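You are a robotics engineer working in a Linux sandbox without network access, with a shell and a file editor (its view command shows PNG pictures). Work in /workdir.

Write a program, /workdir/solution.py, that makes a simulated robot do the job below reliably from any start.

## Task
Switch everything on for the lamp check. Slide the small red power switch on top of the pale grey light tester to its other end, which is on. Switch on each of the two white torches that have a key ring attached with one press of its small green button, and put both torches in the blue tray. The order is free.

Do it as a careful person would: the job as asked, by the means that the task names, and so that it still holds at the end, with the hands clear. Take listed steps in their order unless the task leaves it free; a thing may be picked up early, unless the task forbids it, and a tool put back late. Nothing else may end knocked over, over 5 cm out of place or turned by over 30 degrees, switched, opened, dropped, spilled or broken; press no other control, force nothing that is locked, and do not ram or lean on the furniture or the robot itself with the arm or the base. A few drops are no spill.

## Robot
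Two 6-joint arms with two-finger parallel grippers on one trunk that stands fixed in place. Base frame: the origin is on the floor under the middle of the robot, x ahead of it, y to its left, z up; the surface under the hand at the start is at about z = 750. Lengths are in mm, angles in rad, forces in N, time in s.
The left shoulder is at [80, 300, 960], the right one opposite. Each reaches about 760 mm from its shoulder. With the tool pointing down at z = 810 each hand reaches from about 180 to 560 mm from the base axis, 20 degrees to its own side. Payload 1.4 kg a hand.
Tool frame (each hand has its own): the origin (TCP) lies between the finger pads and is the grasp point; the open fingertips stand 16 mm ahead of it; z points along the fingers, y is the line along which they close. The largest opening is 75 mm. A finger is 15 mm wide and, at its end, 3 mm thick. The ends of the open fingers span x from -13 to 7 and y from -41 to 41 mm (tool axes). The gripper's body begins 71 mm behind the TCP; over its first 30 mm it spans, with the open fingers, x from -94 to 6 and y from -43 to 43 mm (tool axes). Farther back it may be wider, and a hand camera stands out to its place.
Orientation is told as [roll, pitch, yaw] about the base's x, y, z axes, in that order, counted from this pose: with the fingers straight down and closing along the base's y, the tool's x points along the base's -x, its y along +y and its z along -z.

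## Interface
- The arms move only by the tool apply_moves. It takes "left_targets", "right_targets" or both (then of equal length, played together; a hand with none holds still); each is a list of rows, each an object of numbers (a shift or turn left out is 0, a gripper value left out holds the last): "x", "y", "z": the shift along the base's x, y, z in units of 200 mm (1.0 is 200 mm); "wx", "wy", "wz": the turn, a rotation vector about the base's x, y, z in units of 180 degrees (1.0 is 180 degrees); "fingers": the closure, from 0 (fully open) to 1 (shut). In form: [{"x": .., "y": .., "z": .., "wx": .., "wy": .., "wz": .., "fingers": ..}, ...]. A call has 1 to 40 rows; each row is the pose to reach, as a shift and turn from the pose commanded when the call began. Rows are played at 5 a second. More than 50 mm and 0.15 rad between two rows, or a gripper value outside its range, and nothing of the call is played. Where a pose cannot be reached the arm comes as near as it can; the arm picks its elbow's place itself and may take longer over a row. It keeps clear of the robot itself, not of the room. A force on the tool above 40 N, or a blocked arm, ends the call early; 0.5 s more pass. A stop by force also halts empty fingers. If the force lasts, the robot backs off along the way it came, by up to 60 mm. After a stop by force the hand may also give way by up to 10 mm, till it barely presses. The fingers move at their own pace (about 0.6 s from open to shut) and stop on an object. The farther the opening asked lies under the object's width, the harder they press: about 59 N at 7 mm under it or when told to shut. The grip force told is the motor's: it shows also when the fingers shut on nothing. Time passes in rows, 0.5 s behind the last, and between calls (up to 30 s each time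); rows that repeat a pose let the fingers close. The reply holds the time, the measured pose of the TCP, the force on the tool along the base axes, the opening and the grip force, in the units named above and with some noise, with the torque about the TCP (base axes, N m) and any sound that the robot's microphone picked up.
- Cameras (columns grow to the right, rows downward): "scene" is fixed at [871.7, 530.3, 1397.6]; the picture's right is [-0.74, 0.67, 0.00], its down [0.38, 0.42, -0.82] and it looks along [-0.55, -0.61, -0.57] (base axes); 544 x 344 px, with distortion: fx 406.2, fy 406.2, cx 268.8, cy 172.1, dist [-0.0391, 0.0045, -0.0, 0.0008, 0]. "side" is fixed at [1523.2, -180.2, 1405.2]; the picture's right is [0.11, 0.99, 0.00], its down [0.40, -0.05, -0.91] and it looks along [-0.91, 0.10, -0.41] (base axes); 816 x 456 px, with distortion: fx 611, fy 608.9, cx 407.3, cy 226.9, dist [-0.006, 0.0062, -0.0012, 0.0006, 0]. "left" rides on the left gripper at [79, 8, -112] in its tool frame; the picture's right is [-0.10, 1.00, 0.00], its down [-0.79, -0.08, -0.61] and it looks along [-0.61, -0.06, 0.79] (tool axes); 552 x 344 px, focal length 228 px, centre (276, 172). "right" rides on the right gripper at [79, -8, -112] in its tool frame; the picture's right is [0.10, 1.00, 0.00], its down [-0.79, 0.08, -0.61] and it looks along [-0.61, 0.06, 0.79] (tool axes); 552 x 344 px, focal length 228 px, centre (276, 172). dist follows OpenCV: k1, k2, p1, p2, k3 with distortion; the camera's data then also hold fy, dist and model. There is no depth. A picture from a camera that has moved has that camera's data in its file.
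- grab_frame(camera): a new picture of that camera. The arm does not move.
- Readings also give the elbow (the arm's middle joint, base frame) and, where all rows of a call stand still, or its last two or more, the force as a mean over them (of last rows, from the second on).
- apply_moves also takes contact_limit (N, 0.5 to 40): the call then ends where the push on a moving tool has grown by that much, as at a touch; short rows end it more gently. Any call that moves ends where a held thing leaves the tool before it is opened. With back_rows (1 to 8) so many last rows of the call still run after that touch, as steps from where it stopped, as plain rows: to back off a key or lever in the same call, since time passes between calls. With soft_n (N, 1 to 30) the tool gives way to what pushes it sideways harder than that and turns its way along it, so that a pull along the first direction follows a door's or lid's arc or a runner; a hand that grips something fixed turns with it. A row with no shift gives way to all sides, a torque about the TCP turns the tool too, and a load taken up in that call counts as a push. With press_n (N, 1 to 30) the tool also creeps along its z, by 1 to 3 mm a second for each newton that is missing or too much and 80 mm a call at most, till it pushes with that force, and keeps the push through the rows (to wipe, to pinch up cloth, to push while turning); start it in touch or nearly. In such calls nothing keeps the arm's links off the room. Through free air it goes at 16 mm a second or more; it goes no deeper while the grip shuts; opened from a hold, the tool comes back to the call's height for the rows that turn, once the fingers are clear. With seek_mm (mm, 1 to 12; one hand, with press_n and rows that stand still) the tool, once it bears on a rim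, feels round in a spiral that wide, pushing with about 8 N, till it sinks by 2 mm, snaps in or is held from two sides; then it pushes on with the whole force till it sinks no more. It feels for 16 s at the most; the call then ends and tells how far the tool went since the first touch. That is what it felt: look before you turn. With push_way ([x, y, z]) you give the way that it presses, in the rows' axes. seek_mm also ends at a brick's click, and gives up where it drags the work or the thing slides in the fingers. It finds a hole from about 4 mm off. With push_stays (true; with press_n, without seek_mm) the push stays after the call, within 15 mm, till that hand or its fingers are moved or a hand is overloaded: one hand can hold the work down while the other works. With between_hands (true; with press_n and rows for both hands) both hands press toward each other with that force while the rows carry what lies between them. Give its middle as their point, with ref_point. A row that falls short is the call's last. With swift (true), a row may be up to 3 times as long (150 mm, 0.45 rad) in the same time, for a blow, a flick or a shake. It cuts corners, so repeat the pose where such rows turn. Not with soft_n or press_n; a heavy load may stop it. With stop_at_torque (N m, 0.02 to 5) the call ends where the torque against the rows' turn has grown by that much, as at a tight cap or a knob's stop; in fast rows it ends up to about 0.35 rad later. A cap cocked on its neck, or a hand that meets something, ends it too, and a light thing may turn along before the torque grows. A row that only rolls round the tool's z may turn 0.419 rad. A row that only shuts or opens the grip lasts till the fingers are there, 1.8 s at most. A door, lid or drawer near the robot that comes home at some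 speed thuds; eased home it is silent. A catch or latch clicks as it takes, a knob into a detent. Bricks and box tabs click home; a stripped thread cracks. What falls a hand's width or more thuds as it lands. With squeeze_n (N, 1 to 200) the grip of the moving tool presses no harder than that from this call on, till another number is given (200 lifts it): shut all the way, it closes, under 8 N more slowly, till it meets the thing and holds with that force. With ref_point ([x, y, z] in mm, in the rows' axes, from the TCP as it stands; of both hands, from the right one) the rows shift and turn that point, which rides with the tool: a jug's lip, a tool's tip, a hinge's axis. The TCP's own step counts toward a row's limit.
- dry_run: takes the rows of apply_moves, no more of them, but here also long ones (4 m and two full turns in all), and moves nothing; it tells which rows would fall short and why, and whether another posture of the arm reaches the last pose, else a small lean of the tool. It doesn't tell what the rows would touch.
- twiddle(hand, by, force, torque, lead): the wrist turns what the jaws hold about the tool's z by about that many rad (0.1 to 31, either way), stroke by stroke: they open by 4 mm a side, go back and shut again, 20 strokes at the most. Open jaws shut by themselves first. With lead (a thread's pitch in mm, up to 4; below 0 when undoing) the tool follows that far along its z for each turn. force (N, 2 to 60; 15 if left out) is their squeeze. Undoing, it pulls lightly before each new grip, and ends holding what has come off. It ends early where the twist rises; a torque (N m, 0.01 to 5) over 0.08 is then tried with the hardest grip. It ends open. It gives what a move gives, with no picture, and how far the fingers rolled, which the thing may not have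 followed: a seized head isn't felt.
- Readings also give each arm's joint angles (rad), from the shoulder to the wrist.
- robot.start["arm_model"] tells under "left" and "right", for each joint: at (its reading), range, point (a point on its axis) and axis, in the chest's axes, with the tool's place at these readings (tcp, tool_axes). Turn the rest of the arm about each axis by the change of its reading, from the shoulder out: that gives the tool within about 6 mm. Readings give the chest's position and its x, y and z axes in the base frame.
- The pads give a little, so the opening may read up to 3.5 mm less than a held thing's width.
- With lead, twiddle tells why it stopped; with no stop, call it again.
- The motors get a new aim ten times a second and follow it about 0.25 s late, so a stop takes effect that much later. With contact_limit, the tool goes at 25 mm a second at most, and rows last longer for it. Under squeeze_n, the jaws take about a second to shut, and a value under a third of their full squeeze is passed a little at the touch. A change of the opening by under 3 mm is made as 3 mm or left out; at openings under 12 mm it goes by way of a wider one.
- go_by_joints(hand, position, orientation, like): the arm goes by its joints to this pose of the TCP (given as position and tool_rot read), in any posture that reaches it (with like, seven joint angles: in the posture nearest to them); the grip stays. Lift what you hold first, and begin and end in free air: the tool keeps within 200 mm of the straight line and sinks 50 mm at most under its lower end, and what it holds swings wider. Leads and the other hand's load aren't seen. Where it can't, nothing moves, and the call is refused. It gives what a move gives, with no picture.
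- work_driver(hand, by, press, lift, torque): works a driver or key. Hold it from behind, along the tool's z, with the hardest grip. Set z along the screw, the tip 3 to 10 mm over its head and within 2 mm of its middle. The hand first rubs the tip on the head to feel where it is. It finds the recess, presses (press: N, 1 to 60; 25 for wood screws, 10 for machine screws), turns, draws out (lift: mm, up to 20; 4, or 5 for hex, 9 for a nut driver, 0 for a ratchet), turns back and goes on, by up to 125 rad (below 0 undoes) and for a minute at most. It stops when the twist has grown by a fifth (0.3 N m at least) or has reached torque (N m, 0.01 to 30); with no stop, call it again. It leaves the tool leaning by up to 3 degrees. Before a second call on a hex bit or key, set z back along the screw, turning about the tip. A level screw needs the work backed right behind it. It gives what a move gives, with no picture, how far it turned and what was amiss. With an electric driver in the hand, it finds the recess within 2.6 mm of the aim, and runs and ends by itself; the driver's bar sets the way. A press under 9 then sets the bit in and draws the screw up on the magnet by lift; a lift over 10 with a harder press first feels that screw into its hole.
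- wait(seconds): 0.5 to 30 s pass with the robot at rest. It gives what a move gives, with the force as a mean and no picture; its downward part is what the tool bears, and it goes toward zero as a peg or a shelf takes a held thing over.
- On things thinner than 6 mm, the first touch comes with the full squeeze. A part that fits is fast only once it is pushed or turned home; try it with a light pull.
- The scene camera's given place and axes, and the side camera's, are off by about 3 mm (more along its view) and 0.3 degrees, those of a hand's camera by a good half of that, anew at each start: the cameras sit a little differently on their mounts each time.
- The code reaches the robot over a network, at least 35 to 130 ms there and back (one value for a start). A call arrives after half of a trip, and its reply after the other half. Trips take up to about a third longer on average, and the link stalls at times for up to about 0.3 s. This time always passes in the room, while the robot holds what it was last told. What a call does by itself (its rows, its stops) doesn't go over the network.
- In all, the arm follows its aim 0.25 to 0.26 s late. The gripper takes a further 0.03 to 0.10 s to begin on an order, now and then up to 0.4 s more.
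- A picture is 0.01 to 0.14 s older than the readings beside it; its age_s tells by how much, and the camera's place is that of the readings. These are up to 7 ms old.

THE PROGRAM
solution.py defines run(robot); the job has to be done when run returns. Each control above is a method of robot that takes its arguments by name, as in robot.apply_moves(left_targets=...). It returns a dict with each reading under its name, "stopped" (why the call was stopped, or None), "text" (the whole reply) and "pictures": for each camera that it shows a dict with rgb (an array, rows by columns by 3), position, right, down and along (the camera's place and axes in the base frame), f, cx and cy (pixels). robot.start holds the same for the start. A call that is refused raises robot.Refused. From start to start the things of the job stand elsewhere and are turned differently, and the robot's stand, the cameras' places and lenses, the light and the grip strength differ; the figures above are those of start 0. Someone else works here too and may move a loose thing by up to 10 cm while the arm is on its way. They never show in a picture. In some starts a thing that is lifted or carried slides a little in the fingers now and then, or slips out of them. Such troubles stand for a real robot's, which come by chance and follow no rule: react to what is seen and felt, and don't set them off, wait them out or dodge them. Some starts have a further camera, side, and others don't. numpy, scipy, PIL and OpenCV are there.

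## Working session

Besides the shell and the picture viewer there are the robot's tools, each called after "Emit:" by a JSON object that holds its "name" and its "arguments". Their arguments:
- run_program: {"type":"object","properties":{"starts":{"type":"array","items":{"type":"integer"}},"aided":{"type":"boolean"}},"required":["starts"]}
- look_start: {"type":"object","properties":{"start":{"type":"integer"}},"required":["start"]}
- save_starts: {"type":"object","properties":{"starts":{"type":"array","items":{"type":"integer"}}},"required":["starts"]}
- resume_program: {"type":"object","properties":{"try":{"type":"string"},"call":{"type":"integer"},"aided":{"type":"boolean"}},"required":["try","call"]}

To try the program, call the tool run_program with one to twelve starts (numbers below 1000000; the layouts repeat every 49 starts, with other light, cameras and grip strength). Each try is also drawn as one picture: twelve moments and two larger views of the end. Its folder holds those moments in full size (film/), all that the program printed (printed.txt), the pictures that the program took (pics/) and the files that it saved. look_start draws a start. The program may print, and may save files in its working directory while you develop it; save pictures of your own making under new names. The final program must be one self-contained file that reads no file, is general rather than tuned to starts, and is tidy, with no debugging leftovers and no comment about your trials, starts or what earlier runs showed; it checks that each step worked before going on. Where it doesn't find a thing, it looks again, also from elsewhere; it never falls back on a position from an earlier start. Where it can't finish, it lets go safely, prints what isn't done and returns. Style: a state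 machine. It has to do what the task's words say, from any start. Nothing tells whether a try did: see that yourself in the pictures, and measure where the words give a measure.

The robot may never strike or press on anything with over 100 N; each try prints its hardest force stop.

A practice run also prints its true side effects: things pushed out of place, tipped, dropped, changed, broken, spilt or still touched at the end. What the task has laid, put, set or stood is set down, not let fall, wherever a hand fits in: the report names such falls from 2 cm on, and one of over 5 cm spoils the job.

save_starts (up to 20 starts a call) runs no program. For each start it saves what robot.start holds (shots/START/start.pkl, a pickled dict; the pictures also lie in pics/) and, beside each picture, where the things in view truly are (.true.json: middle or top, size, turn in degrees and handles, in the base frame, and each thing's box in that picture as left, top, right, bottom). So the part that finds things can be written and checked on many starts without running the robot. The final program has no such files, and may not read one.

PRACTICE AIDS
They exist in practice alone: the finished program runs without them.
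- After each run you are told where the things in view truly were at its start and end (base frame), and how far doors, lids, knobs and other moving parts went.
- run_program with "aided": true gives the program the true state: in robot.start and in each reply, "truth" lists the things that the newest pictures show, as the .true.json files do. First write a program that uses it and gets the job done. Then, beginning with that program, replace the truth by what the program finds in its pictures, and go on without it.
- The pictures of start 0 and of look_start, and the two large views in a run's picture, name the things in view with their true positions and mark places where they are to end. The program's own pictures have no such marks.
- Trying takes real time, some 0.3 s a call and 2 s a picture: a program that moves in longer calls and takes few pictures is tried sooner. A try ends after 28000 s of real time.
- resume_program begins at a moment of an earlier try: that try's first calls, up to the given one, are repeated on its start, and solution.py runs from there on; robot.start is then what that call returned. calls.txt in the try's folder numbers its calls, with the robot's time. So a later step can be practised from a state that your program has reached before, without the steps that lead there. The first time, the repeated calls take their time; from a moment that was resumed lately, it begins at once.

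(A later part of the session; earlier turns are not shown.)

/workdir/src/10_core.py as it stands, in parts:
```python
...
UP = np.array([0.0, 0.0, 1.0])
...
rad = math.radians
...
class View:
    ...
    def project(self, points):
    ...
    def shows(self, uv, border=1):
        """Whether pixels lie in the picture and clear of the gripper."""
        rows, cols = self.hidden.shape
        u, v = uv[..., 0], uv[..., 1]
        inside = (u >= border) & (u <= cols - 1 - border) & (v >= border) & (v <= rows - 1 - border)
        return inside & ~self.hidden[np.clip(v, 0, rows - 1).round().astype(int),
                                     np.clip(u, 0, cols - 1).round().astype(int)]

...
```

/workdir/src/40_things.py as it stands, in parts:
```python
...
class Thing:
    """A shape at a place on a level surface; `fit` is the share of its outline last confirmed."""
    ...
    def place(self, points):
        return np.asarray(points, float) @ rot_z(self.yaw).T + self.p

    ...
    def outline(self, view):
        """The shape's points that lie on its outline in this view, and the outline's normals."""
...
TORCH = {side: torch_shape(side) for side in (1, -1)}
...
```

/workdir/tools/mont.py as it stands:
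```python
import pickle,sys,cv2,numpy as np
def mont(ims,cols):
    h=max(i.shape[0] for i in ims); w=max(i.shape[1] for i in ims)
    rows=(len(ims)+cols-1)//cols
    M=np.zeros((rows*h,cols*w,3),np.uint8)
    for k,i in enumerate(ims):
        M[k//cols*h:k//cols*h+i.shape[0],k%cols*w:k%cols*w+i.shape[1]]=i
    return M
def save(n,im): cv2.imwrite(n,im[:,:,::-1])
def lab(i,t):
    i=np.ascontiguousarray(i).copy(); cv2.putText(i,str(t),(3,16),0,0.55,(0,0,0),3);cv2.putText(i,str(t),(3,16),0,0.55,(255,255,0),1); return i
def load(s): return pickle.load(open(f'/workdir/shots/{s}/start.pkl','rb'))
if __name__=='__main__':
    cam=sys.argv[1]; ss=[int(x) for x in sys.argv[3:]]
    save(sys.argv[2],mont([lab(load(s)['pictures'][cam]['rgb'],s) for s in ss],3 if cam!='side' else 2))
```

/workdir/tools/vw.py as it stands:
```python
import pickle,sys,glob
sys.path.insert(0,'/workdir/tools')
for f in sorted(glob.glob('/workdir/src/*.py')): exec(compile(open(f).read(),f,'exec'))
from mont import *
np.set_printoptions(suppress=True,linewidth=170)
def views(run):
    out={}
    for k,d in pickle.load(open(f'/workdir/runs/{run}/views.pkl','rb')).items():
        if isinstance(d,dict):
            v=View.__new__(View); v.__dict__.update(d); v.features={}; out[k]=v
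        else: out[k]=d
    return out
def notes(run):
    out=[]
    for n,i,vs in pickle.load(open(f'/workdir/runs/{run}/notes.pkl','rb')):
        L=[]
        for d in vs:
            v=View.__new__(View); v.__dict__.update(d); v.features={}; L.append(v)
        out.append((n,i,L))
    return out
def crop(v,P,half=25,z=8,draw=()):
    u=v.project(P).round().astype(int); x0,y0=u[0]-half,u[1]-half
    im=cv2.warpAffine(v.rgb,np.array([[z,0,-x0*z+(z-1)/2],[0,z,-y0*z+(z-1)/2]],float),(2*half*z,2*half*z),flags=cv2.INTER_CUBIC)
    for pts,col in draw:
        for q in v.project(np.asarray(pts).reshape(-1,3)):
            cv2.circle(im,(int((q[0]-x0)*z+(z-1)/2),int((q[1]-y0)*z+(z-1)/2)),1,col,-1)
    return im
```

Emit:
{"name": "run_program", "arguments": {"starts": [0,2,7,11]}}

```text
start 0: the program ran to its end; ended at 368 s after 224 calls; force stops 0; side effects: none; picture: runs/016_start0/film.png
truly, at the start (base frame, mm): tester power slider middle [547.0, 221.0, 817.0], slid to 0.0 (shut 0.0, open 10.0); torch middle [423.0, 75.0, 762.0], turned 155.0 degrees; blue parts tray middle [383.0, -273.0, 770.0], turned 144.0 degrees; torch middle [645.0, 36.0, 762.0], turned -44.0 degrees; light tester middle [490.0, 250.0, 781.0], turned -90.0 degrees; press ram middle [690.0, 470.0, 910.0], slid to -0.0 (shut 0.0, open 52.0); mating upper half middle [670.0, 138.0, 757.0], turned 41.0 degrees; press lever middle [639.0, 512.0, 1002.0], turned to -0.0 degrees (shut 0.0, open 100.0); index card middle [610.0, -570.0, 751.0], turned 90.0 degrees; lower shell middle [685.0, 99.0, 757.0], turned 71.0 degrees; hair tie middle [767.0, -362.0, 811.0], turned 90.0 degrees; microfibre cloth middle [398.0, -663.0, 753.0], its own corners [[506.0,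 -765.0, 753.0], [501.0, -561.0, 753.0], [295.0, -565.0, 753.0], [300.0, -769.0, 754.0]], 100% lying open; tuck box lid middle [770.0, -370.0, 804.0], turned to -0.0 degrees (shut 0.0, open 150.0); tuck box middle [767.0, -370.0, 777.0], turned 90.0 degrees; light module middle [685.0, 39.0, 757.0], turned -131.0 degrees; mating upper half middle [749.0, 135.0, 755.0], turned 161.0 degrees
truly, at the end (base frame, mm): tester power slider middle [569.0, 220.0, 817.0], slid to 10.0 (shut 0.0, open 10.0); torch middle [403.0, -246.0, 766.0], turned 100.0 degrees; blue parts tray middle [383.0, -273.0, 770.0], turned 144.0 degrees; torch middle [344.0, -289.0, 766.0], turned 145.0 degrees; light tester middle [501.0, 248.0, 781.0], turned -89.0 degrees; mating upper half middle [670.0, 138.0, 757.0], turned 41.0 degrees; press ram middle [690.0, 470.0, 910.0], slid to -0.0 (shut 0.0, open 52.0); press lever middle [639.0, 512.0, 1002.0], turned to -0.0 degrees (shut 0.0, open 100.0); index card middle [610.0, -570.0, 751.0], turned 90.0 degrees; lower shell middle [685.0, 99.0, 757.0], turned 71.0 degrees; hair tie middle [767.0, -362.0, 811.0], turned 90.0 degrees; microfibre cloth middle [398.0, -663.0, 753.0], its own corners [[506.0, -765.0, 753.0], [501.0, -561.0, 753.0], [295.0, -565.0, 753.0], [300.0, -769.0, 754.0]], 100% lying open; tuck box lid middle [770.0, -370.0, 804.0], turned to -0.0 degrees (shut 0.0, open 150.0); tuck box middle [767.0, -370.0, 777.0], turned 90.0 degrees; light module middle [685.0, 39.0, 757.0], turned -132.0 degrees; mating upper half middle [749.0, 135.0, 755.0], turned 161.0 degrees
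truly, parts that move: tester power slider slides from 0 (shut) to 10 (open) mm: 0 at the start, 0 to 10 on the way, 10 at the end; press ram slides from 0 (shut) to 52 (open) mm: -0 at the start, -0 to -0 on the way, -0 at the end; press lever turns from 0 (shut) to 100 (open) degrees: -0 at the start, -0 to -0 on the way, -0 at the end; tuck box lid turns from 0 (shut) to 150 (open) degrees: -0 at the start, -0 to -0 on the way, -0 at the end; screwdriver direction slider slides from 0 (shut) to 7 (open) mm: 0 at the start, 0 to 0 on the way, 0 at the end; torch button slides from 0 (shut) to 1 (open) mm: -0 at the start, -0 to -0 on the way, -0 at the end
Done.

start 2: the program ran to its end; ended at 395 s after 258 calls; force stops 0; side effects: none; picture: runs/016_start2/film.png
truly, at the start (base frame, mm): tester power slider middle [547.0, 171.0, 817.0], slid to 0.0 (shut 0.0, open 10.0); torch middle [510.0, -7.0, 762.0], turned -67.0 degrees; blue parts tray middle [498.0, -299.0, 770.0], turned 90.0 degrees; torch middle [651.0, -103.0, 762.0], turned -110.0 degrees; light tester middle [490.0, 200.0, 781.0], turned -90.0 degrees; press lever middle [639.0, 462.0, 1002.0], turned to -0.0 degrees (shut 0.0, open 100.0); press ram middle [690.0, 420.0, 910.0], slid to -0.0 (shut 0.0, open 52.0); screw jar middle [560.0, 610.0, 780.0], turned 90.0 degrees; mating upper half middle [670.0, 88.0, 757.0], turned 41.0 degrees; torch middle [640.0, 570.0, 762.0], turned 159.0 degrees; hair tie middle [767.0, -412.0, 811.0], turned 90.0 degrees; light module middle [683.0, -70.0, 755.0], turned -92.0 degrees; steel parts dish middle [400.0, 670.0, 767.0], turned 90.0 degrees; light module middle [720.0, -109.0, 755.0], turned -80.0 degrees; tuck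 box lid middle [770.0, -420.0, 804.0], turned to -0.0 degrees (shut 0.0, open 150.0); lower shell middle [685.0, 49.0, 757.0], turned 71.0 degrees
truly, at the end (base frame, mm): tester power slider middle [557.0, 171.0, 817.0], slid to 10.0 (shut 0.0, open 10.0); torch middle [461.0, -298.0, 766.0], turned 179.0 degrees; blue parts tray middle [498.0, -299.0, 770.0], turned 90.0 degrees; torch middle [535.0, -276.0, 766.0], turned 119.0 degrees; light tester middle [490.0, 200.0, 781.0], turned -90.0 degrees; press lever middle [639.0, 462.0, 1002.0], turned to -0.0 degrees (shut 0.0, open 100.0); press ram middle [690.0, 420.0, 910.0], slid to -0.0 (shut 0.0, open 52.0); screw jar middle [560.0, 610.0, 780.0], turned 90.0 degrees; steel parts dish middle [400.0, 670.0, 767.0], turned 90.0 degrees; hair tie middle [767.0, -412.0, 811.0], turned 90.0 degrees; torch middle [640.0, 570.0, 762.0], turned 159.0 degrees; mating upper half middle [670.0, 88.0, 757.0], turned 41.0 degrees; light module middle [685.0, -69.0, 755.0], turned -86.0 degrees; light module middle [720.0, -109.0, 755.0], turned -80.0 degrees; tuck box lid middle [770.0, -420.0, 804.0], turned to -0.0 degrees (shut 0.0, open 150.0); tuck box middle [767.0, -420.0, 777.0], turned 90.0 degrees
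truly, parts that move: tester power slider slides from 0 (shut) to 10 (open) mm: 0 at the start, 0 to 10 on the way, 10 at the end; press lever turns from 0 (shut) to 100 (open) degrees: -0 at the start, -0 to -0 on the way, -0 at the end; press ram slides from 0 (shut) to 52 (open) mm: -0 at the start, -0 to -0 on the way, -0 at the end; tuck box lid turns from 0 (shut) to 150 (open) degrees: -0 at the start, -0 to -0 on the way, -0 at the end; screwdriver direction slider slides from 0 (shut) to 7 (open) mm: 0 at the start, 0 to 0 on the way, 0 at the end; torch button slides from 0 (shut) to 1 (open) mm: -0 at the start, -0 to -0 on the way, -0 at the end
Trouble: the torch is not where it was
Done.

start 7: the program ran to its end; ended at 368 s after 229 calls; force stops 0; side effects: none; picture: runs/016_start7/film.png
truly, at the start (base frame, mm): tester power slider middle [597.0, 221.0, 817.0], slid to 0.0 (shut 0.0, open 10.0); torch middle [508.0, 78.0, 762.0], turned 166.0 degrees; blue parts tray middle [563.0, -257.0, 770.0], turned -84.0 degrees; torch middle [639.0, -42.0, 762.0], turned -56.0 degrees; light tester middle [540.0, 250.0, 781.0], turned -90.0 degrees; mating upper half middle [720.0, 138.0, 757.0], turned 41.0 degrees; press ram middle [740.0, 470.0, 910.0], slid to -0.0 (shut 0.0, open 52.0); microfibre cloth middle [448.0, -663.0, 753.0], its own corners [[556.0, -765.0, 753.0], [551.0, -561.0, 753.0], [345.0, -565.0, 753.0], [350.0, -769.0, 754.0]], 100% lying open; index card middle [660.0, -570.0, 751.0], turned 90.0 degrees; lower shell middle [735.0, 99.0, 757.0], turned 71.0 degrees; hair tie middle [817.0, -362.0, 811.0], turned 90.0 degrees; screw jar middle [610.0, 660.0, 780.0], turned 90.0 degrees; tuck box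 lid middle [820.0, -370.0, 804.0], turned to -0.0 degrees (shut 0.0, open 150.0); tuck box middle [817.0, -370.0, 777.0], turned 90.0 degrees; steel parts dish middle [450.0, 720.0, 767.0], turned 90.0 degrees; light module middle [734.0, 39.0, 757.0], turned -131.0 degrees
truly, at the end (base frame, mm): tester power slider middle [620.0, 219.0, 817.0], slid to 10.0 (shut 0.0, open 10.0); torch middle [594.0, -279.0, 766.0], turned -42.0 degrees; blue parts tray middle [559.0, -264.0, 770.0], turned -85.0 degrees; torch middle [526.0, -266.0, 768.0], turned 155.0 degrees; light tester middle [553.0, 247.0, 781.0], turned -89.0 degrees; mating upper half middle [720.0, 138.0, 757.0], turned 41.0 degrees; press ram middle [740.0, 470.0, 910.0], slid to -0.0 (shut 0.0, open 52.0); microfibre cloth middle [448.0, -663.0, 753.0], its own corners [[556.0, -765.0, 753.0], [551.0, -561.0, 753.0], [345.0, -565.0, 753.0], [350.0, -769.0, 754.0]], 100% lying open; index card middle [660.0, -570.0, 751.0], turned 90.0 degrees; lower shell middle [735.0, 99.0, 757.0], turned 71.0 degrees; hair tie middle [817.0, -362.0, 811.0], turned 90.0 degrees; screw jar middle [610.0, 660.0, 780.0], turned 90.0 degrees; tuck box lid middle [820.0, -370.0, 804.0], turned to -0.0 degrees (shut 0.0, open 150.0); tuck box middle [817.0, -370.0, 777.0], turned 90.0 degrees; steel parts dish middle [450.0, 720.0, 767.0], turned 90.0 degrees; light module middle [734.0, 39.0, 757.0], turned -131.0 degrees
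truly, parts that move: tester power slider slides from 0 (shut) to 10 (open) mm: 0 at the start, 0 to 10 on the way, 10 at the end; press ram slides from 0 (shut) to 52 (open) mm: -0 at the start, -0 to -0 on the way, -0 at the end; tuck box lid turns from 0 (shut) to 150 (open) degrees: -0 at the start, -0 to -0 on the way, -0 at the end; press lever turns from 0 (shut) to 100 (open) degrees: -0 at the start, -0 to -0 on the way, -0 at the end; torch button slides from 0 (shut) to 1 (open) mm: -0 at the start, -0 to -0 on the way, -0 at the end
Trouble: the torch is not where it was
Done.

start 11: the program ran to its end; ended at 344 s after 197 calls; force stops 0; side effects: none; picture: runs/016_start11/film.png
truly, at the start (base frame, mm): tester power slider middle [597.0, 171.0, 817.0], slid to 0.0 (shut 0.0, open 10.0); torch middle [529.0, 45.0, 762.0], turned -134.0 degrees; blue parts tray middle [479.0, -300.0, 770.0], turned 118.0 degrees; torch middle [627.0, 108.0, 762.0], turned -1.0 degrees; light tester middle [540.0, 200.0, 781.0], turned -90.0 degrees; press lever middle [689.0, 462.0, 1002.0], turned to -0.0 degrees (shut 0.0, open 100.0); press ram middle [740.0, 420.0, 910.0], slid to -0.0 (shut 0.0, open 52.0); screw jar middle [610.0, 610.0, 780.0], turned 90.0 degrees; steel parts dish middle [450.0, 670.0, 767.0], turned 90.0 degrees; mating upper half middle [720.0, 88.0, 757.0], turned 41.0 degrees; torch middle [690.0, 570.0, 762.0], turned 159.0 degrees; light module middle [731.0, -70.0, 755.0], turned -96.0 degrees; index card middle [660.0, -620.0, 751.0], turned 90.0 degrees; microfibre cloth middle [448.0, -713.0, 753.0], its own corners [[556.0, -815.0, 753.0], [551.0, -611.0, 753.0], [345.0, -615.0, 753.0], [350.0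, -819.0, 754.0]], 100% lying open; hair tie middle [817.0, -412.0, 811.0], turned 90.0 degrees; light module middle [770.0, -109.0, 755.0], turned -80.0 degrees
truly, at the end (base frame, mm): tester power slider middle [607.0, 171.0, 817.0], slid to 10.0 (shut 0.0, open 10.0); torch middle [442.0, -317.0, 768.0], turned 133.0 degrees; blue parts tray middle [479.0, -300.0, 770.0], turned 118.0 degrees; torch middle [399.0, 47.0, 764.0], turned 16.0 degrees; light tester middle [540.0, 200.0, 781.0], turned -90.0 degrees; press lever middle [689.0, 462.0, 1002.0], turned to -0.0 degrees (shut 0.0, open 100.0); press ram middle [740.0, 420.0, 910.0], slid to -0.0 (shut 0.0, open 52.0); steel parts dish middle [450.0, 670.0, 767.0], turned 90.0 degrees; mating upper half middle [720.0, 88.0, 757.0], turned 41.0 degrees; torch middle [690.0, 570.0, 762.0], turned 159.0 degrees; light module middle [731.0, -70.0, 755.0], turned -96.0 degrees; index card middle [660.0, -620.0, 751.0], turned 90.0 degrees; hair tie middle [817.0, -412.0, 811.0], turned 90.0 degrees; microfibre cloth middle [448.0, -713.0, 753.0], its own corners [[556.0, -815.0, 753.0], [551.0, -611.0, 753.0], [345.0, -615.0, 753.0], [350.0, -819.0, 754.0]], 100% lying open; lower shell middle [735.0, 49.0, 757.0], turned 71.0 degrees; light module middle [770.0, -109.0, 755.0], turned -80.0 degrees
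truly, parts that move: tester power slider slides from 0 (shut) to 10 (open) mm: 0 at the start, 0 to 10 on the way, 10 at the end; press lever turns from 0 (shut) to 100 (open) degrees: -0 at the start, -0 to -0 on the way, -0 at the end; press ram slides from 0 (shut) to 52 (open) mm: -0 at the start, -0 to -0 on the way, -0 at the end; tuck box lid turns from 0 (shut) to 150 (open) degrees: -0 at the start, -0 to -0 on the way, -0 at the end; torch button slides from 0 (shut) to 1 (open) mm: -0 at the start, -0 to 0.4 on the way, -0 at the end
Trouble: the torch is not where it was
Not done: 1 of the torches not found
```

```bash
cd /workdir; cat runs/016_start0/dbg.txt | grep -v bear; echo; cat runs/016_start11/dbg.txt | grep -v bear
```

```text
chart scene 2 (array([-2.9, -0.5, -7.6]), array([-0.06, -0.04,  0.2 ]))
chart side 2 (array([-2.3,  3. ,  3.8]), array([ 0.04, -0.02,  0.21]))
[0] survey
    [(array([489.2, 251.1, 750. ]), -0.8), (array([ 382.1, -272. ,  750. ]), -125.7), (array([422.7,  76.5, 750. ]), 153.9), (array([644.6,  37.3, 750. ]), -43.5)] [False, False]
[34] choose
[34] slide
   tester [488.4 250.  750. ] -0.1 0.97 (array([546. , 221.5, 812. ]), 0.6, 1.0) True 16
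   tester [487.9 250.1 750. ] -0.2 0.84 (array([545.9, 221.4, 812. ]), 1.1, 0.96) True 21
   tester [487.7 249.8 750. ] -0.2 0.67 (array([545.8, 221.2, 812. ]), 1.2, 1.0) True 28
   miss [ 0.5 -0.1 -0.1] [-0.1 -0.3 -0.1]
   tester [487.7 249.8 750. ] -0.2 0.71 (array([545.8, 221.2, 812. ]), 1.2, 1.0) True 28
   gone 1.6 0.5
   gone 1.7 0.3
   gone 3.1 1.3
   gone 5.1 3.3
   gone 5.3 3.2
   gone 6.2 3.8
   gone 8.0 5.6
   gone 9.9 7.5
   gone 13.0 10.6
   gone 13.4 10.6
   gone 14.3 11.2
   gone 25.1 22.0
   tester [494.5 247.9 750. ] 0.6 0.61 (array([567.7, 219.9, 812. ]), 15.9, 0.93) True 49
[94] choose
   plan pick left [180.   0.  10.] ease 0.3
   sight [423.2  75.4 750. ] 154.2 fit 1.0 contrast 0.79 ring 1.0 slot 0.28 glow 1.0 True 51
[98] pick
   sight [422.9  75.6 750. ] 154.3 fit 0.94 contrast 0.65 ring 0.93 slot 0.29 glow 1.11 True 55
   sight [423.   75.7 750. ] 154.8 fit 0.74 contrast 0.55 ring 1.0 slot 0.23 glow 1.18 True 62
   miss [ 1.   0.1 -1.3] [-0.   0.  -0.6]
   gripped 30.9 17.9
   gauge [ 0.  -0.2  0. ] 0.3 0.75 True 64
[114] carry
   to [375.  75. 750.] -135 0.28
   gauge [-0.   0.1  0. ] 0.1 0.9 True 67
[120] set_down
   sight [373.5  75.9 750. ] -135.6 fit 0.82 contrast 0.43 ring 0.24 slot 0.18 glow 1.12 True 73
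[129] choose
   plan press left [ 8.  0. -0.] ease 0.3
   sight [373.1  75.7 750. ] -135.3 fit 1.0 contrast 0.69 ring 1.0 slot 0.43 glow 1.33 True 78
[139] press
   sight [373.1  75.8 750. ] -135.4 fit 1.0 contrast 0.74 ring 1.0 slot 0.43 glow 1.29 True 82
   sight [373.3  75.6 750. ] -135.7 fit 0.88 contrast 0.81 ring 1.0 slot 0.41 glow 1.54 True 88
   miss [ 0.2 -1.6 -0.7] [0.2 0.1 0.5]
   >> 89 apply_moves ['heard: click']
   pressed 28.8 9.4
   sight [372.5  76.9 750. ] -138.5 fit 0.85 contrast 0.81 ring 0.95 slot 0.37 glow 2.82 True 91
[158] choose
   plan pick right [180.   0.  10.] ease 0.3
   sight [372.6  77.4 750. ] -138.2 fit 0.99 contrast 0.72 ring 1.0 slot 0.42 glow 0.96 True 97
[171] pick
   sight [372.5  77.3 750. ] -137.9 fit 1.0 contrast 0.67 ring 0.47 slot 0.36 glow 1.05 True 102
   sight [372.4  77.4 750. ] -137.8 fit 0.96 contrast 0.56 ring 0.46 slot 0.24 glow 1.17 True 109
   miss [-1.1  0.7  1.4] [ 0.1 -0.2 -0.2]
   gripped 31.2 18.2
   gauge [0.  0.4 0. ] -0.4 0.94 True 111
[189] carry
   to [ 403.2 -242.8  754. ] 99 0.95
   gauge [-0.  0.  0.] 0.1 0.96 True 116
   tray (array([ 382.1, -271.7,  750. ]), -125.6, 1.0, (0.86454767, 0.5070312440005853))
[199] set_down
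   sight [ 403.2 -245.1  754. ] 99.2 fit 1.0 contrast 0.7 ring 0.14 slot 0.23 glow 1.18 True 122
[210] choose
   plan pick left [-0.  0. 38.] ease 0.24
   sight [643.4  37.  750. ] -43.2 fit 0.89 contrast 0.63 ring 1.0 slot 0.24 glow 0.95 True 127
[220] pick
   sight [646.9  34.3 750. ] -43.5 fit 0.66 contrast 0.43 ring 1.0 slot 0.09 glow 0.83 True 131
   sight [649.7  31.4 750. ] -43.1 fit 0.64 contrast 0.27 ring 1.0 slot 0.06 glow 0.89 True 141
   miss [-3.5  2.3  1. ] [ 0.2 -0.1 -0.2]
   sight [650.7  30.6 750. ] -43.4 fit 0.53 contrast 0.2 ring 1.0 slot 0.12 glow 0.88 True 146
   miss [-2.2  1.2 -0.8] [0.  0.2 0.5]
   gripped 31.2 18.4
   gauge [2.  0.6 0. ] -0.9 0.61 True 148
[245] carry
   to [450. -75. 750.] -75 0.24
   gauge [-3.9  0.3  0. ] 0.6 0.59 True 152
[253] set_down
   sight [450.3 -74.2 750. ] -76.2 fit 0.65 contrast 0.43 ring 0.37 slot 0.09 glow 0.98 True 158
[262] choose
   plan press right [ 8.  0. -0.] ease 0.3
   sight [448.9 -67.8 750. ] -76.8 fit 1.0 contrast 0.84 ring 0.89 slot 0.37 glow 1.07 True 163
[273] choose
   plan press right [ 8.  0. -0.] ease 0.3
   sight [449.  -67.7 750. ] -76.9 fit 1.0 contrast 0.85 ring 0.89 slot 0.37 glow 1.08 True 165
[275] press
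   sight [448.9 -67.6 750. ] -76.9 fit 0.94 contrast 0.83 ring 0.75 slot 0.4 glow 1.2 True 170
   sight [448.9 -67.6 750. ] -76.9 fit 0.95 contrast 0.72 ring 0.8 slot 0.4 glow 1.36 True 177
   miss [-0.  -0.8 -0.8] [-0.1  0.2  0.1]
   >> 178 apply_moves ['heard: click']
   pressed 28.8 9.8
   sight [448.8 -66.7 750. ] -80.3 fit 0.98 contrast 0.74 ring 0.88 slot 0.38 glow 2.88 True 180
[297] choose
   plan pick right [180.   0.  10.] ease 0.3
   sight [448.8 -66.6 750. ] -80.4 fit 1.0 contrast 0.81 ring 1.0 slot 0.39 glow 1.15 True 185
[306] pick
   sight [448.7 -66.8 750. ] -80.3 fit 1.0 contrast 0.73 ring 0.7 slot 0.34 glow 1.24 True 189
   sight [448.5 -66.6 750. ] -80.1 fit 0.97 contrast 0.69 ring 0.53 slot 0.28 glow 1.32 True 196
   miss [1.  0.9 0.1] [ 0.1 -0.3 -0.3]
   gripped 31.2 17.7
   gauge [ 0.7 -0.3  0. ] -0.5 0.92 True 198
[322] carry
   to [ 343.2 -288.1  754. ] 144 0.87
   gauge [ 0.1 -0.   0. ] -0.3 0.96 True 203
   tray (array([ 381.8, -271.7,  750. ]), -125.2, 0.85, (0.7340666, 0.757935144080723))
[332] set_down
   sight [ 344.2 -288.   754. ] 144.5 fit 0.9 contrast 0.69 ring 0.15 slot 0.2 glow 1.15 True 208
[342] choose
[342] survey
    [(array([500.3, 248.7, 750. ]), 0.0), (array([ 382.2, -271.9,  750. ]), 54.4), (array([ 404.6, -246.2,  754. ]), 99.4), (array([ 346.2, -288.1,  754. ]), 144.4)] [True, True]
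[368] choose
[368] finish
Done.

chart scene 2 (array([-2.3,  6. ,  7.6]), array([-0.06,  0.06,  0.01]))
chart side 2 (array([-2.6,  3.6,  2. ]), array([ 0.03, -0.02, -0.02]))
[0] survey
    [(array([539.2, 199.8, 750. ]), -0.2), (array([ 478.7, -299.5,  750. ]), 28.7), (array([626.8, 108.8, 750. ]), -0.5), (array([529.5,  46.6, 750. ]), -134.3)] [False, False]
[32] choose
[32] slide
   tester [538.2 199.6 750. ] 0.2 0.93 (array([596.4, 171.2, 812. ]), 1.1, 1.0) True 16
   tester [537.7 199.8 750. ] -0.1 0.86 (array([596.2, 171.2, 812. ]), 1.6, 1.0) True 20
   tester [537.7 200.1 750. ] -0.6 0.57 (array([596.2, 171.2, 812. ]), 1.8, 1.0) True 27
   miss [ 0.4 -0.8  0.2] [-0.1 -0.3  0.3]
   tester [536.6 200.3 750. ] -0.7 0.65 (array([596.2, 171.2, 812. ]), 2.9, 1.0) True 27
   gone 2.0 0.9
   gone 2.3 0.8
   gone 3.8 2.0
   gone 5.4 3.6
   gone 6.3 4.2
   gone 8.5 6.4
   gone 9.7 7.3
   gone 12.4 10.0
   tester [538.1 199.6 750. ] 0.1 0.84 (array([606.5, 171.2, 812. ]), 11.4, 1.0) True 44
[85] choose
   plan pick right [180.   0.  33.] ease 0.3
   sight [529.9  46.  750. ] -134.4 fit 0.98 contrast 0.69 ring 0.94 slot 0.23 glow 0.99 True 47
[94] pick
   sight [529.8  46.1 750. ] -134.5 fit 0.92 contrast 0.52 ring 0.22 slot 0.07 glow 1.07 True 51
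   sight [529.5  45.8 750. ] -134.5 fit 0.74 contrast 0.37 ring 0.28 slot 0.07 glow 1.04 True 57
   miss [-1.2  0.9  0.6] [ 0.1 -0.2  0.1]
   gripped 31.0 19.0
   gauge [-0.2  0.9  0. ] -1.1 0.69 True 59
[108] carry
   to [425.  25. 750.] -135 0.27
   gauge [ 0.3 -0.9  0. ] 2.3 0.72 True 64
[115] set_down
   sight [425.8  24.9 750. ] -136.8 fit 0.7 contrast 0.26 ring 0.65 slot 0.09 glow 0.95 True 69
[122] choose
   plan press left [ 8.  0. -0.] ease 0.3
   sight [425.5  24.2 750. ] -137.1 fit 1.0 contrast 0.72 ring 0.98 slot 0.41 glow 1.26 True 75
[135] press
   sight [425.4  24.3 750. ] -137.4 fit 0.99 contrast 0.82 ring 1.0 slot 0.41 glow 1.47 True 79
   sight [425.3  24.2 750. ] -137.2 fit 1.0 contrast 0.84 ring 0.91 slot 0.4 glow 1.57 True 86
   miss [-1.3 -0.1 -1.5] [ 0.2 -0.1 -0.1]
   pressed 29.8 5.1
   sight [425.3  24.5 750. ] -136.8 fit 1.0 contrast 0.84 ring 1.0 slot 0.41 glow 2.91 True 89
[154] choose
   plan pick right [180.   0.  10.] ease 0.3
   sight [425.4  24.8 750. ] -137.2 fit 0.99 contrast 0.73 ring 1.0 slot 0.42 glow 0.96 True 95
[167] pick
   sight [425.3  24.6 750. ] -137.1 fit 1.0 contrast 0.68 ring 1.0 slot 0.32 glow 0.98 True 99
   sight [425.3  24.6 750. ] -136.9 fit 0.91 contrast 0.55 ring 1.0 slot 0.23 glow 1.15 True 103
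   miss [0.  0.1 0. ] [ 0.2 -0.2 -0.1]
   gripped 31.0 18.7
   gauge [ 0.1 -0.   0. ] 0.2 0.86 True 105
[179] carry
   to [ 447.1 -316.8  754. ] 134 0.95
   gauge [-0.1 -0.5  0. ] 0.4 0.85 True 110
   tray (array([ 478.3, -299.1,  750. ]), 28.5, 0.97, (0.89649403, 0.610587682798665))
[190] set_down
   sight [ 442.9 -317.1  754. ] 132.9 fit 0.72 contrast 0.72 ring 0.28 slot 0.06 glow 1.12 True 116
[199] choose
   plan pick left [-0. 18. 38.] ease 0.3
   sight [626.7 108.9 750. ] -0.9 fit 0.88 contrast 0.66 ring 0.96 slot 0.28 glow 0.99 True 121
[208] pick
   sight [630.2 109.4 750. ] -1.1 fit 0.72 contrast 0.46 ring 0.9 slot 0.07 glow 0.89 True 126
   sight [633.7 109.5 750. ] -1.3 fit 0.55 contrast 0.34 ring 0.8 slot 0.01 glow 0.94 True 133
   miss [-2.6 -1.2  0.8] [-0.2 -0.4  0.1]
   gripped 29.0 19.6
   gauge [1.4 1.9 0. ] -2.4 0.48 True 135
[225] carry
   to [400.  50. 750.] 15 0.24
   gauge [-1.3  2.1  0. ] -1.7 0.6 True 138
[232] set_down
Trouble: the torch is not where it was
[238] recover
[241] survey
    [(array([539.1, 199.9, 750. ]), -0.4), (array([ 478.6, -299.4,  750. ]), 28.7), (array([ 444.4, -316.9,  754. ]), 132.9)] [True]
[344] choose
[344] finish
Not done: 1 of the torches not found
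```

```bash
cd /workdir; cat > /tmp/t4.py <<'E'
exec(open('/workdir/tools/vw.py').read())
N=notes('016_start11')
print([(n,i) for n,i,_ in N])
ims=[]
for n,i,L in N:
    v=L[0]
    if i in(121,126,133,135): t=Thing(TORCH[1],[626.5,108.5,750],rad(-1))
    elif 136<i<165 and n!='survey': t=Thing(TORCH[1],[399,47,750],rad(16))
    else: continue
    if not v.shows(v.project(t.p+12*UP)): continue
    pts,_=t.outline(v)
    ims.append(lab(crop(v,t.p+12*UP,55,4,[(t.place(pts),(255,0,0))]),f'{n}{i} {v.located}'))
save('/workdir/v/a.png',mont(ims,4))
E
python /tmp/t4.py
```

```text
[('left', 2), ('left', 4), ('right', 7), ('right', 9), ('right', 11), ('survey', 14), ('left', 16), ('left', 20), ('left', 27), ('left', 44), ('right', 47), ('right', 51), ('right', 57), ('right', 59), ('right', 64), ('right', 69), ('left', 75), ('left', 79), ('left', 86), ('left', 89), ('right', 95), ('right', 99), ('right', 103), ('right', 105), ('right', 110), ('right', 116), ('left', 121), ('left', 126), ('left', 133), ('left', 135), ('left', 138), ('left', 144), ('left', 149), ('left', 151), ('right', 154), ('right', 156), ('right', 158), ('survey', 161), ('left', 163), ('left', 165), ('left', 167), ('right', 170), ('right', 172), ('right', 174), ('right', 176), ('survey', 179), ('left', 181), ('left', 183), ('left', 185), ('right', 188), ('right', 190), ('right', 192), ('right', 194), ('survey', 197)]
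```

View /workdir/v/a.png

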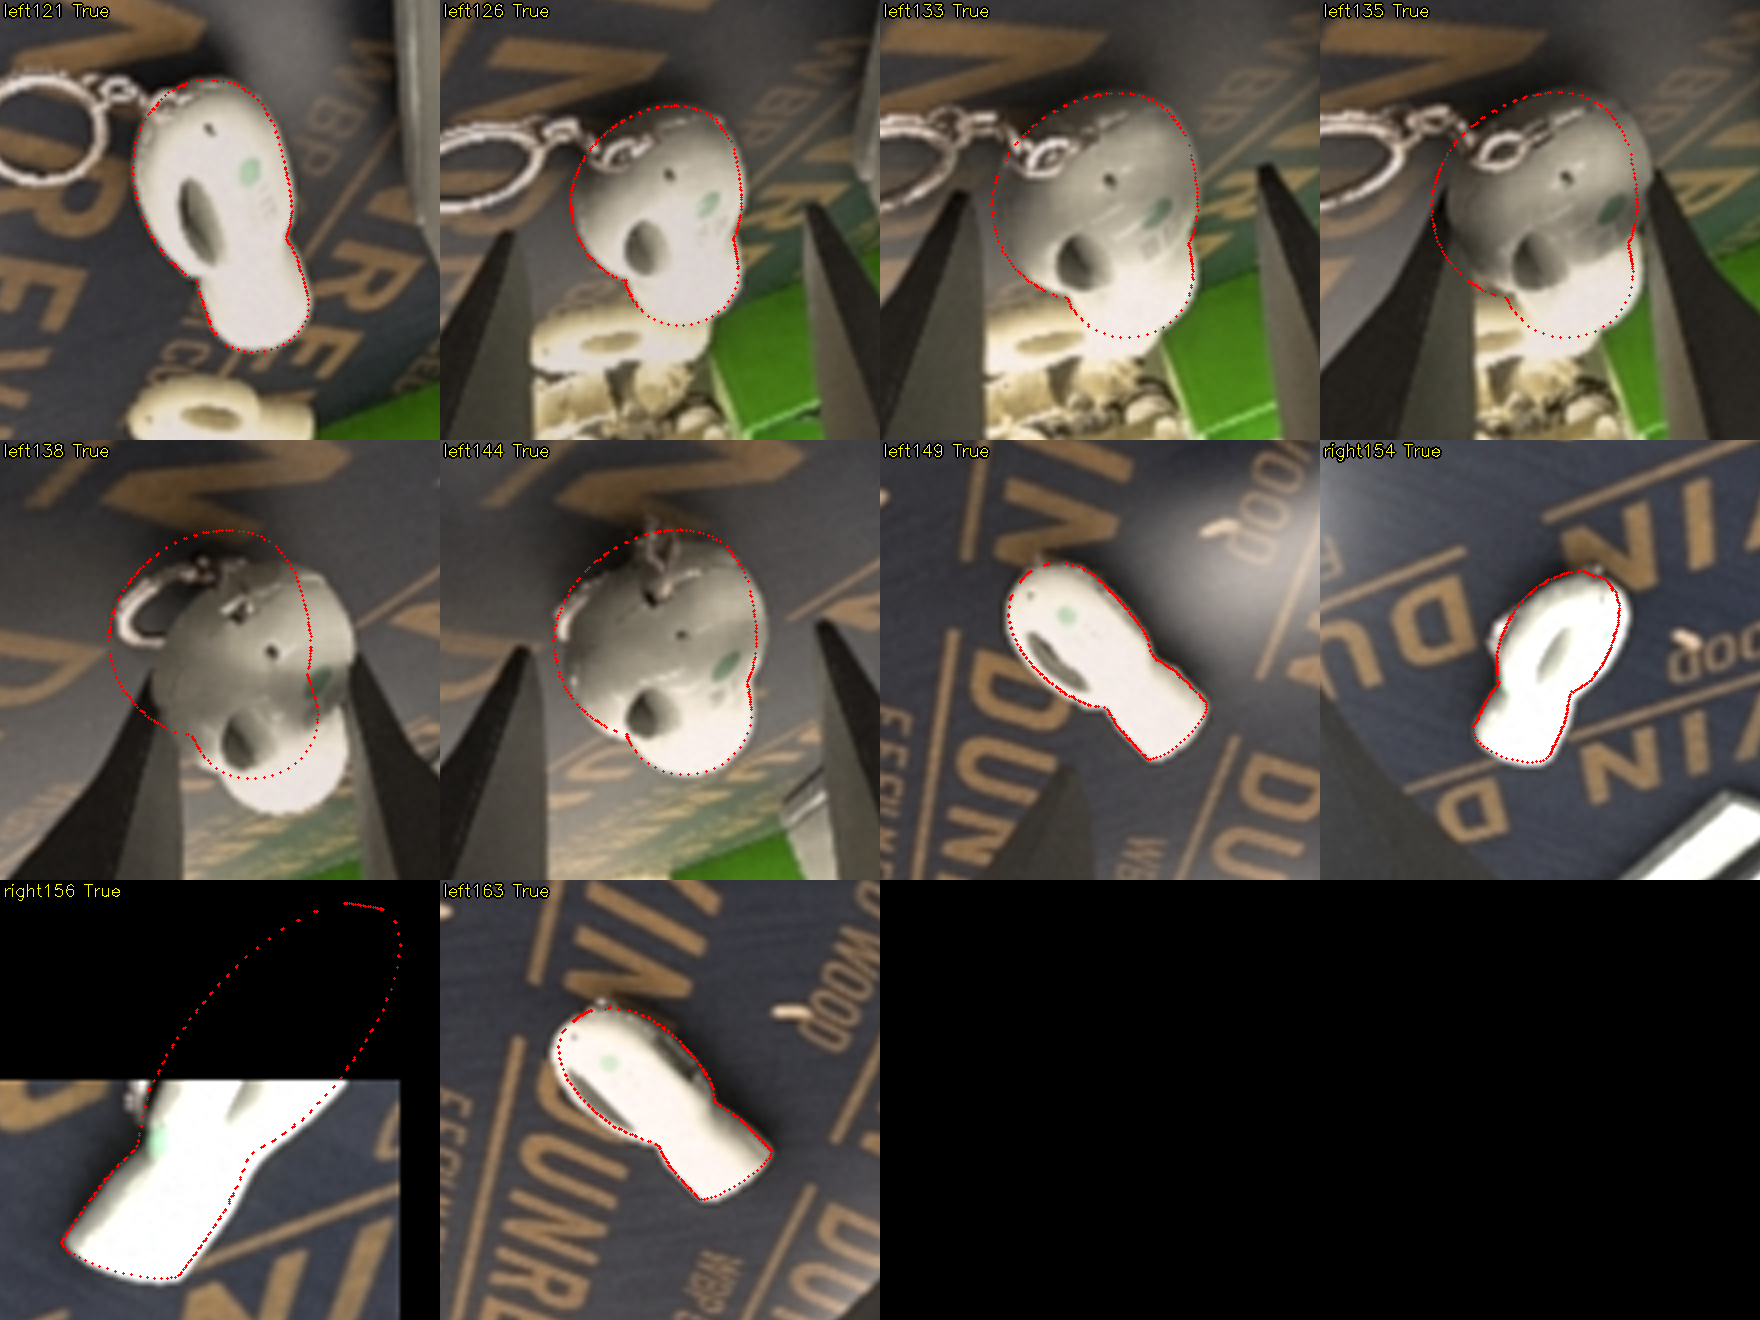

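```bash
cd /workdir; grep -v 'bear\|tester' runs/016_start2/dbg.txt | cut -c1-150; echo; grep -v 'bear\|tester' runs/016_start7/dbg.txt | cut -c1-150
```

```text
chart scene 2 (array([1.4, 0.7, 6.9]), array([0.16, 0.  , 0.06]))
chart side 2 (array([-1. , -1.2,  0.3]), array([ 0.14,  0.09, -0.  ]))
[0] survey
    [(array([490. , 198.6, 750. ]), -0.3), (array([ 497. , -299.8,  750. ]), 0.0), (array([ 650.2, -105.1,  750. ]), -110.2), (array([509.7,  -7.2, 75
[33] choose
[33] slide
   miss [-1.5 -0.6 -0.6] [0.2 0.2 0.2]
   gone 2.7 1.6
   gone 3.2 1.8
   gone 4.8 3.4
   gone 5.9 4.1
   gone 8.6 6.8
   gone 10.3 8.5
   gone 12.3 10.5
   gone 14.1 12.3
[82] choose
   plan pick left [-0.  0. 33.] ease 0.3
   sight [509.6  -8.3 750. ] -67.3 fit 0.95 contrast 0.77 ring 0.96 slot 0.31 glow 0.92 True 46
[87] pick
   sight [509.8  -8.6 750. ] -67.3 fit 0.86 contrast 0.61 ring 0.96 slot 0.31 glow 0.96 True 50
Trouble: the torch is not where it was
[98] recover
[101] survey
    [(array([490.8, 198.9, 750. ]), -0.5), (array([ 497.2, -299.7,  750. ]), -179.9), (array([509.7,  -7.2, 750. ]), -66.7), (array([ 651. , -103.8,  
[125] choose
   plan pick left [-0.  0. 33.] ease 0.3
   sight [509.6  -8.3 750. ] -67.2 fit 0.97 contrast 0.78 ring 1.0 slot 0.35 glow 0.93 True 76
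[136] pick
   sight [509.6  -8.2 750. ] -67.3 fit 0.89 contrast 0.61 ring 1.0 slot 0.33 glow 0.9 True 80
   sight [511.9 -13.6 750. ] -67.5 fit 0.63 contrast 0.34 ring 0.59 slot 0.17 glow 1.13 True 87
   miss [-6.1 -2.  -0.5] [-0.2  0.2  0.1]
   sight [510.9 -11.6 750. ] -67.0 fit 0.74 contrast 0.37 ring 0.53 slot 0.2 glow 1.1 True 94
   miss [ 1.3  1.  -0.6] [ 0.  -0.1 -0.4]
   gripped 31.0 18.2
   gauge [2.9 2.  0. ] -3.7 0.77 True 96
[158] carry
   to [425. -50. 750.] -60 0.27
   gauge [-2.9 -0.3  0. ] -0.7 0.67 True 100
[164] set_down
   sight [423.9 -54.5 750. ] -57.1 fit 0.75 contrast 0.46 ring 0.87 slot 0.21 glow 1.11 True 106
[172] choose
   plan press right [ 8.  0. -0.] ease 0.3
   sight [421.2 -50.1 750. ] -57.1 fit 1.0 contrast 0.8 ring 0.88 slot 0.37 glow 1.06 True 111
[182] press
   sight [421.2 -50.1 750. ] -57.0 fit 0.96 contrast 0.7 ring 1.0 slot 0.41 glow 1.12 True 115
   sight [421.1 -50.  750. ] -57.0 fit 0.85 contrast 0.55 ring 0.99 slot 0.47 glow 1.28 True 122
   miss [0.3 1.6 0.9] [ 0.1 -0.2 -0.3]
   >> 123 apply_moves ['heard: click']
   pressed 28.7 9.3
   sight [422.4 -48.2 750. ] -59.4 fit 0.83 contrast 0.54 ring 0.99 slot 0.44 glow 2.91 True 125
[201] choose
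   plan pick right [180.   0.  10.] ease 0.3
   sight [422.3 -48.  750. ] -59.5 fit 0.97 contrast 0.72 ring 1.0 slot 0.37 glow 1.11 True 130
[210] pick
   sight [422.3 -48.1 750. ] -59.3 fit 0.98 contrast 0.75 ring 0.58 slot 0.31 glow 1.16 True 134
   sight [422.2 -48.  750. ] -59.3 fit 0.94 contrast 0.72 ring 0.35 slot 0.22 glow 1.4 True 140
   miss [ 0.6 -0.1 -0.5] [-0.3  0.   0.1]
   gripped 31.0 17.1
   gauge [-0.1 -0.2  0. ] 0.1 0.96 True 142
[224] carry
   to [ 461.2 -299.8  754. ] -180 0.95
   gauge [ 0.1 -0.1  0. ] 0.1 0.97 True 147
   tray (array([ 496.3, -299.6,  750. ]), -179.9, 0.92, (0.87534404, 0.47771922305491005))
[233] set_down
   sight [ 461.1 -299.2  754. ] 178.3 fit 1.0 contrast 0.7 ring 0.14 slot 0.39 glow 1.23 True 152
[242] choose
   plan pick right [180. -25.  27.] ease 0.29
   sight [ 650.7 -103.6  750. ] -110.5 fit 0.99 contrast 0.64 ring 1.0 slot 0.22 glow 1.13 True 156
[249] pick
   sight [ 650.4 -103.8  750. ] -110.0 fit 0.93 contrast 0.5 ring 0.8 slot 0.12 glow 1.02 True 161
   sight [ 650.4 -103.9  750. ] -110.3 fit 0.79 contrast 0.37 ring 0.25 slot 0.25 glow 0.9 True 168
   miss [0.6 2.2 2.3] [ 0.1 -0.4 -0. ]
   sight [ 650.5 -103.7  750. ] -110.4 fit 0.8 contrast 0.35 ring 0.19 slot 0.22 glow 0.9 True 175
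   miss [0.5 1.2 1.6] [-0.2 -0.3 -0.1]
   gripped 27.8 17.7
   gauge [0.7 5.3 0. ] -4.8 0.91 True 177
[272] carry
   to [ 475. -125.  750.] -75 0.25
   gauge [ 0.3 -0.1  0. ] -0.4 0.92 True 180
[278] set_down
   sight [ 475.7 -124.9  750. ] -74.5 fit 0.74 contrast 0.44 ring 0.82 slot 0.1 glow 1.14 True 186
[288] choose
   plan press right [ 8.  0. -0.] ease 0.29
   sight [ 475.7 -125.4  750. ] -74.5 fit 0.94 contrast 0.78 ring 0.99 slot 0.35 glow 0.99 True 191
[298] press
   sight [ 475.7 -125.5  750. ] -74.5 fit 0.93 contrast 0.77 ring 1.0 slot 0.41 glow 1.1 True 195
   sight [ 475.6 -125.5  750. ] -74.6 fit 0.92 contrast 0.62 ring 1.0 slot 0.37 glow 1.38 True 202
   miss [ 0.1 -2.4 -1.4] [-0.1  0.5  0.1]
   sight [ 475.7 -125.4  750. ] -74.5 fit 0.93 contrast 0.63 ring 1.0 slot 0.37 glow 1.38 True 209
   miss [ 0.5 -1.1 -0.9] [-0.1  0.2  0. ]
   >> 210 apply_moves ['heard: click']
   pressed 28.7 7.4
   sight [ 475.4 -125.   750. ] -77.4 fit 0.92 contrast 0.65 ring 1.0 slot 0.37 glow 2.86 True 212
[324] choose
   plan pick right [180.   0.  33.] ease 0.3
   sight [ 475.1 -124.4  750. ] -77.2 fit 1.0 contrast 0.69 ring 1.0 slot 0.23 glow 1.06 True 217
[333] pick
   sight [ 475.2 -124.6  750. ] -77.3 fit 0.89 contrast 0.55 ring 0.76 slot 0.18 glow 1.05 True 222
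   sight [ 475.1 -124.8  750. ] -77.1 fit 0.64 contrast 0.48 ring 0.29 slot 0.07 glow 1.06 True 229
   miss [ 1.1  0.2 -0.3] [ 0.1  0.1 -0.2]
   gripped 31.0 17.0
   gauge [ 0.3 -0.   0. ] 0.8 0.72 True 231
[349] carry
   to [ 532.2 -277.6  754. ] 120 0.87
   gauge [0.  0.1 0. ] -0.6 0.78 True 236
   tray (array([ 497.3, -300.2,  750. ]), 179.9, 0.83, (0.7747851, 0.588165249399354))
[359] set_down
   sight [ 532.4 -276.4  754. ] 117.5 fit 0.62 contrast 0.44 ring 0.32 slot 0.12 glow 1.07 False 242
[369] choose
[369] survey
    [(array([490.6, 198.7, 750. ]), -0.4), (array([ 497.3, -299.9,  750. ]), -179.9), (array([ 463., -299.,  754.]), 178.1), (array([ 537. , -276.4,  
[395] choose
[395] finish
Done.

chart scene 2 (array([-1.4, -2.9,  2.2]), array([-0.06, -0.16, -0.01]))
chart side 2 (array([-1.7, -4.5,  2.8]), array([ 0.11, -0.04, -0.1 ]))
[0] survey
    [(array([539.5, 250.7, 750. ]), -0.8), (array([ 562.7, -257.4,  750. ]), 5.5), (array([507.7,  76.9, 750. ]), 166.2), (array([637.8, -42.6, 750. ]
[33] choose
[33] slide
   miss [-0.2 -1.6  1.6] [-0.   0.2  0.2]
   gone 4.7 3.6
   gone 9.6 8.5
   gone 12.0 10.9
   gone 12.3 10.9
   gone 12.9 11.1
   gone 13.4 11.3
   gone 13.7 11.3
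   gone 13.9 11.1
   gone 14.3 11.2
   gone 27.5 24.4
[88] choose
   plan pick left [180.   0.  10.] ease 0.3
   sight [507.6  77.  750. ] 166.1 fit 1.0 contrast 0.79 ring 0.92 slot 0.33 glow 0.99 True 48
[92] pick
   sight [507.7  77.1 750. ] 166.1 fit 0.95 contrast 0.66 ring 1.0 slot 0.33 glow 1.23 True 52
   sight [507.7  77.2 750. ] 166.3 fit 0.89 contrast 0.64 ring 1.0 slot 0.29 glow 1.21 True 59
   miss [-0.2  0.6  0.4] [ 0.   0.  -0.3]
   gripped 31.0 18.6
   gauge [0.  0.5 0. ] -0.8 0.89 True 61
[107] carry
   to [425.   0. 750.] 45 0.27
   gauge [ 0.2 -0.1  0. ] 0.7 0.99 True 66
[116] set_down
   sight [424.7  -0.3 750. ] 45.7 fit 0.78 contrast 0.73 ring 0.13 slot 0.24 glow 1.33 True 72
[125] choose
   plan press left [ 8.  0. -0.] ease 0.28
   sight [427.5   2.8 750. ] 45.8 fit 0.94 contrast 0.79 ring 0.07 slot 0.46 glow 1.07 True 77
[134] press
   sight [427.5   2.8 750. ] 45.7 fit 0.94 contrast 0.72 ring 0.15 slot 0.46 glow 1.08 True 81
   sight [427.6   2.7 750. ] 45.5 fit 0.87 contrast 0.54 ring 0.1 slot 0.42 glow 1.26 True 88
   miss [ 1.   1.7 -0.8] [0.3 0.2 0.2]
   >> 89 apply_moves ['heard: click']
   pressed 28.2 8.5
   sight [424.3   4.  750. ] 41.3 fit 0.94 contrast 0.54 ring 0.13 slot 0.43 glow 2.67 True 91
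[154] choose
   plan pick right [-0.  0. 20.] ease 0.3
   sight [425.2   5.  750. ] 41.0 fit 0.97 contrast 0.77 ring 0.0 slot 0.29 glow 1.02 True 96
[164] pick
   sight [426.2   5.7 750. ] 41.2 fit 0.81 contrast 0.55 ring 0.01 slot 0.35 glow 2.34 True 100
   sight [427.7   7.1 750. ] 41.4 fit 0.7 contrast 0.37 ring 0.07 slot 0.35 glow 2.25 True 107
   miss [-2.4 -0.2 -0.7] [-0.2 -0.2 -0.1]
   gripped 30.7 19.9
   gauge [1.  0.4 0. ] -1.4 0.66 True 109
[179] carry
   to [ 600.7 -275.8  754. ] -39 0.95
   gauge [-2.4  0.1  0. ] 0.8 0.85 True 113
   tray (array([ 562.7, -257.1,  750. ]), 5.5, 0.85, (0.9340858, 0.4965488032899091))
[188] set_down
Trouble: the torch is not where it was
[196] recover
[199] survey
    [(array([552.1, 247.5, 750. ]), 0.3), (array([ 559. , -263.9,  750. ]), 5.4), (array([ 596.8, -280.7,  754. ]), -41.8), (array([639.7, -41.2, 750.
[224] choose
   plan pick left [ 0. 25. 38.] ease 0.26
   sight [639.2 -41.9 750. ] -55.8 fit 0.93 contrast 0.63 ring 0.9 slot 0.31 glow 0.95 True 138
[236] pick
   sight [642.7 -45.9 750. ] -57.1 fit 0.63 contrast 0.51 ring 0.8 slot 0.11 glow 0.8 True 143
   sight [643.8 -47.4 750. ] -56.8 fit 0.73 contrast 0.42 ring 0.76 slot 0.17 glow 0.95 True 153
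   miss [-1.4 -0.2  0.9] [-0.2 -0.1 -0.3]
   gripped 27.8 20.1
   gauge [0.7 4.5 0. ] -0.4 0.68 True 155
[255] carry
   to [ 475. -100.  750.] -75 0.25
   gauge [-0.9  0.1  0. ] -0.3 0.72 True 159
[262] set_down
   sight [473.8 -99.2 750. ] -75.3 fit 0.72 contrast 0.68 ring 0.41 slot 0.17 glow 1.14 True 164
[270] choose
   plan press right [ 8.  0. -0.] ease 0.3
   sight [471.4 -93.3 750. ] -74.1 fit 0.98 contrast 0.83 ring 0.31 slot 0.41 glow 1.0 True 169
[280] choose
   plan press right [ 8.  0. -0.] ease 0.3
   sight [471.4 -93.3 750. ] -74.3 fit 1.0 contrast 0.84 ring 0.28 slot 0.37 glow 0.99 True 171
[282] press
   sight [471.4 -93.2 750. ] -74.2 fit 0.96 contrast 0.82 ring 0.14 slot 0.39 glow 1.08 True 176
   sight [471.4 -93.2 750. ] -74.0 fit 0.95 contrast 0.66 ring -0.02 slot 0.39 glow 1.25 True 180
   miss [ 0.2 -0.2  0.8] [ 0.   0.1 -0.2]
   >> 181 apply_moves ['heard: click']
   pressed 28.8 8.9
   sight [472.  -92.1 750. ] -76.6 fit 0.92 contrast 0.67 ring 0.69 slot 0.36 glow 2.73 True 183
[299] choose
   plan pick right [180.   0.  20.] ease 0.3
   sight [472. -92. 750.] -76.5 fit 0.99 contrast 0.71 ring 0.98 slot 0.36 glow 1.14 True 188
[308] pick
   sight [471.9 -92.  750. ] -76.4 fit 1.0 contrast 0.68 ring 0.59 slot 0.32 glow 1.15 True 193
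   sight [471.9 -92.2 750. ] -76.4 fit 0.97 contrast 0.65 ring 0.29 slot 0.24 glow 1.21 True 200
   miss [1.1 1.1 0.3] [-0.1 -0.  -0. ]
   gripped 31.0 19.2
   gauge [0.1 1.  0. ] -0.6 0.94 True 202
[324] carry
   to [ 523.2 -267.3  754. ] 155 0.95
   gauge [-0.2 -0.4  0. ] 1.2 0.74 True 207
   tray (array([ 562.2, -263.3,  750. ]), 5.2, 0.8, (0.82907724, 0.5008627242269635))
[333] set_down
   sight [ 529.3 -267.1  754. ] 155.9 fit 0.86 contrast 0.49 ring 0.06 slot 0.34 glow 0.91 False 213
[343] choose
[343] survey
    [(array([552.1, 247.5, 750. ]), 0.3), (array([ 559. , -263.9,  750. ]), 5.3), (array([ 596.5, -280.7,  754. ]), -41.8), (array([ 528.7, -266.8,  7
[367] choose
[367] finish
Done.
```

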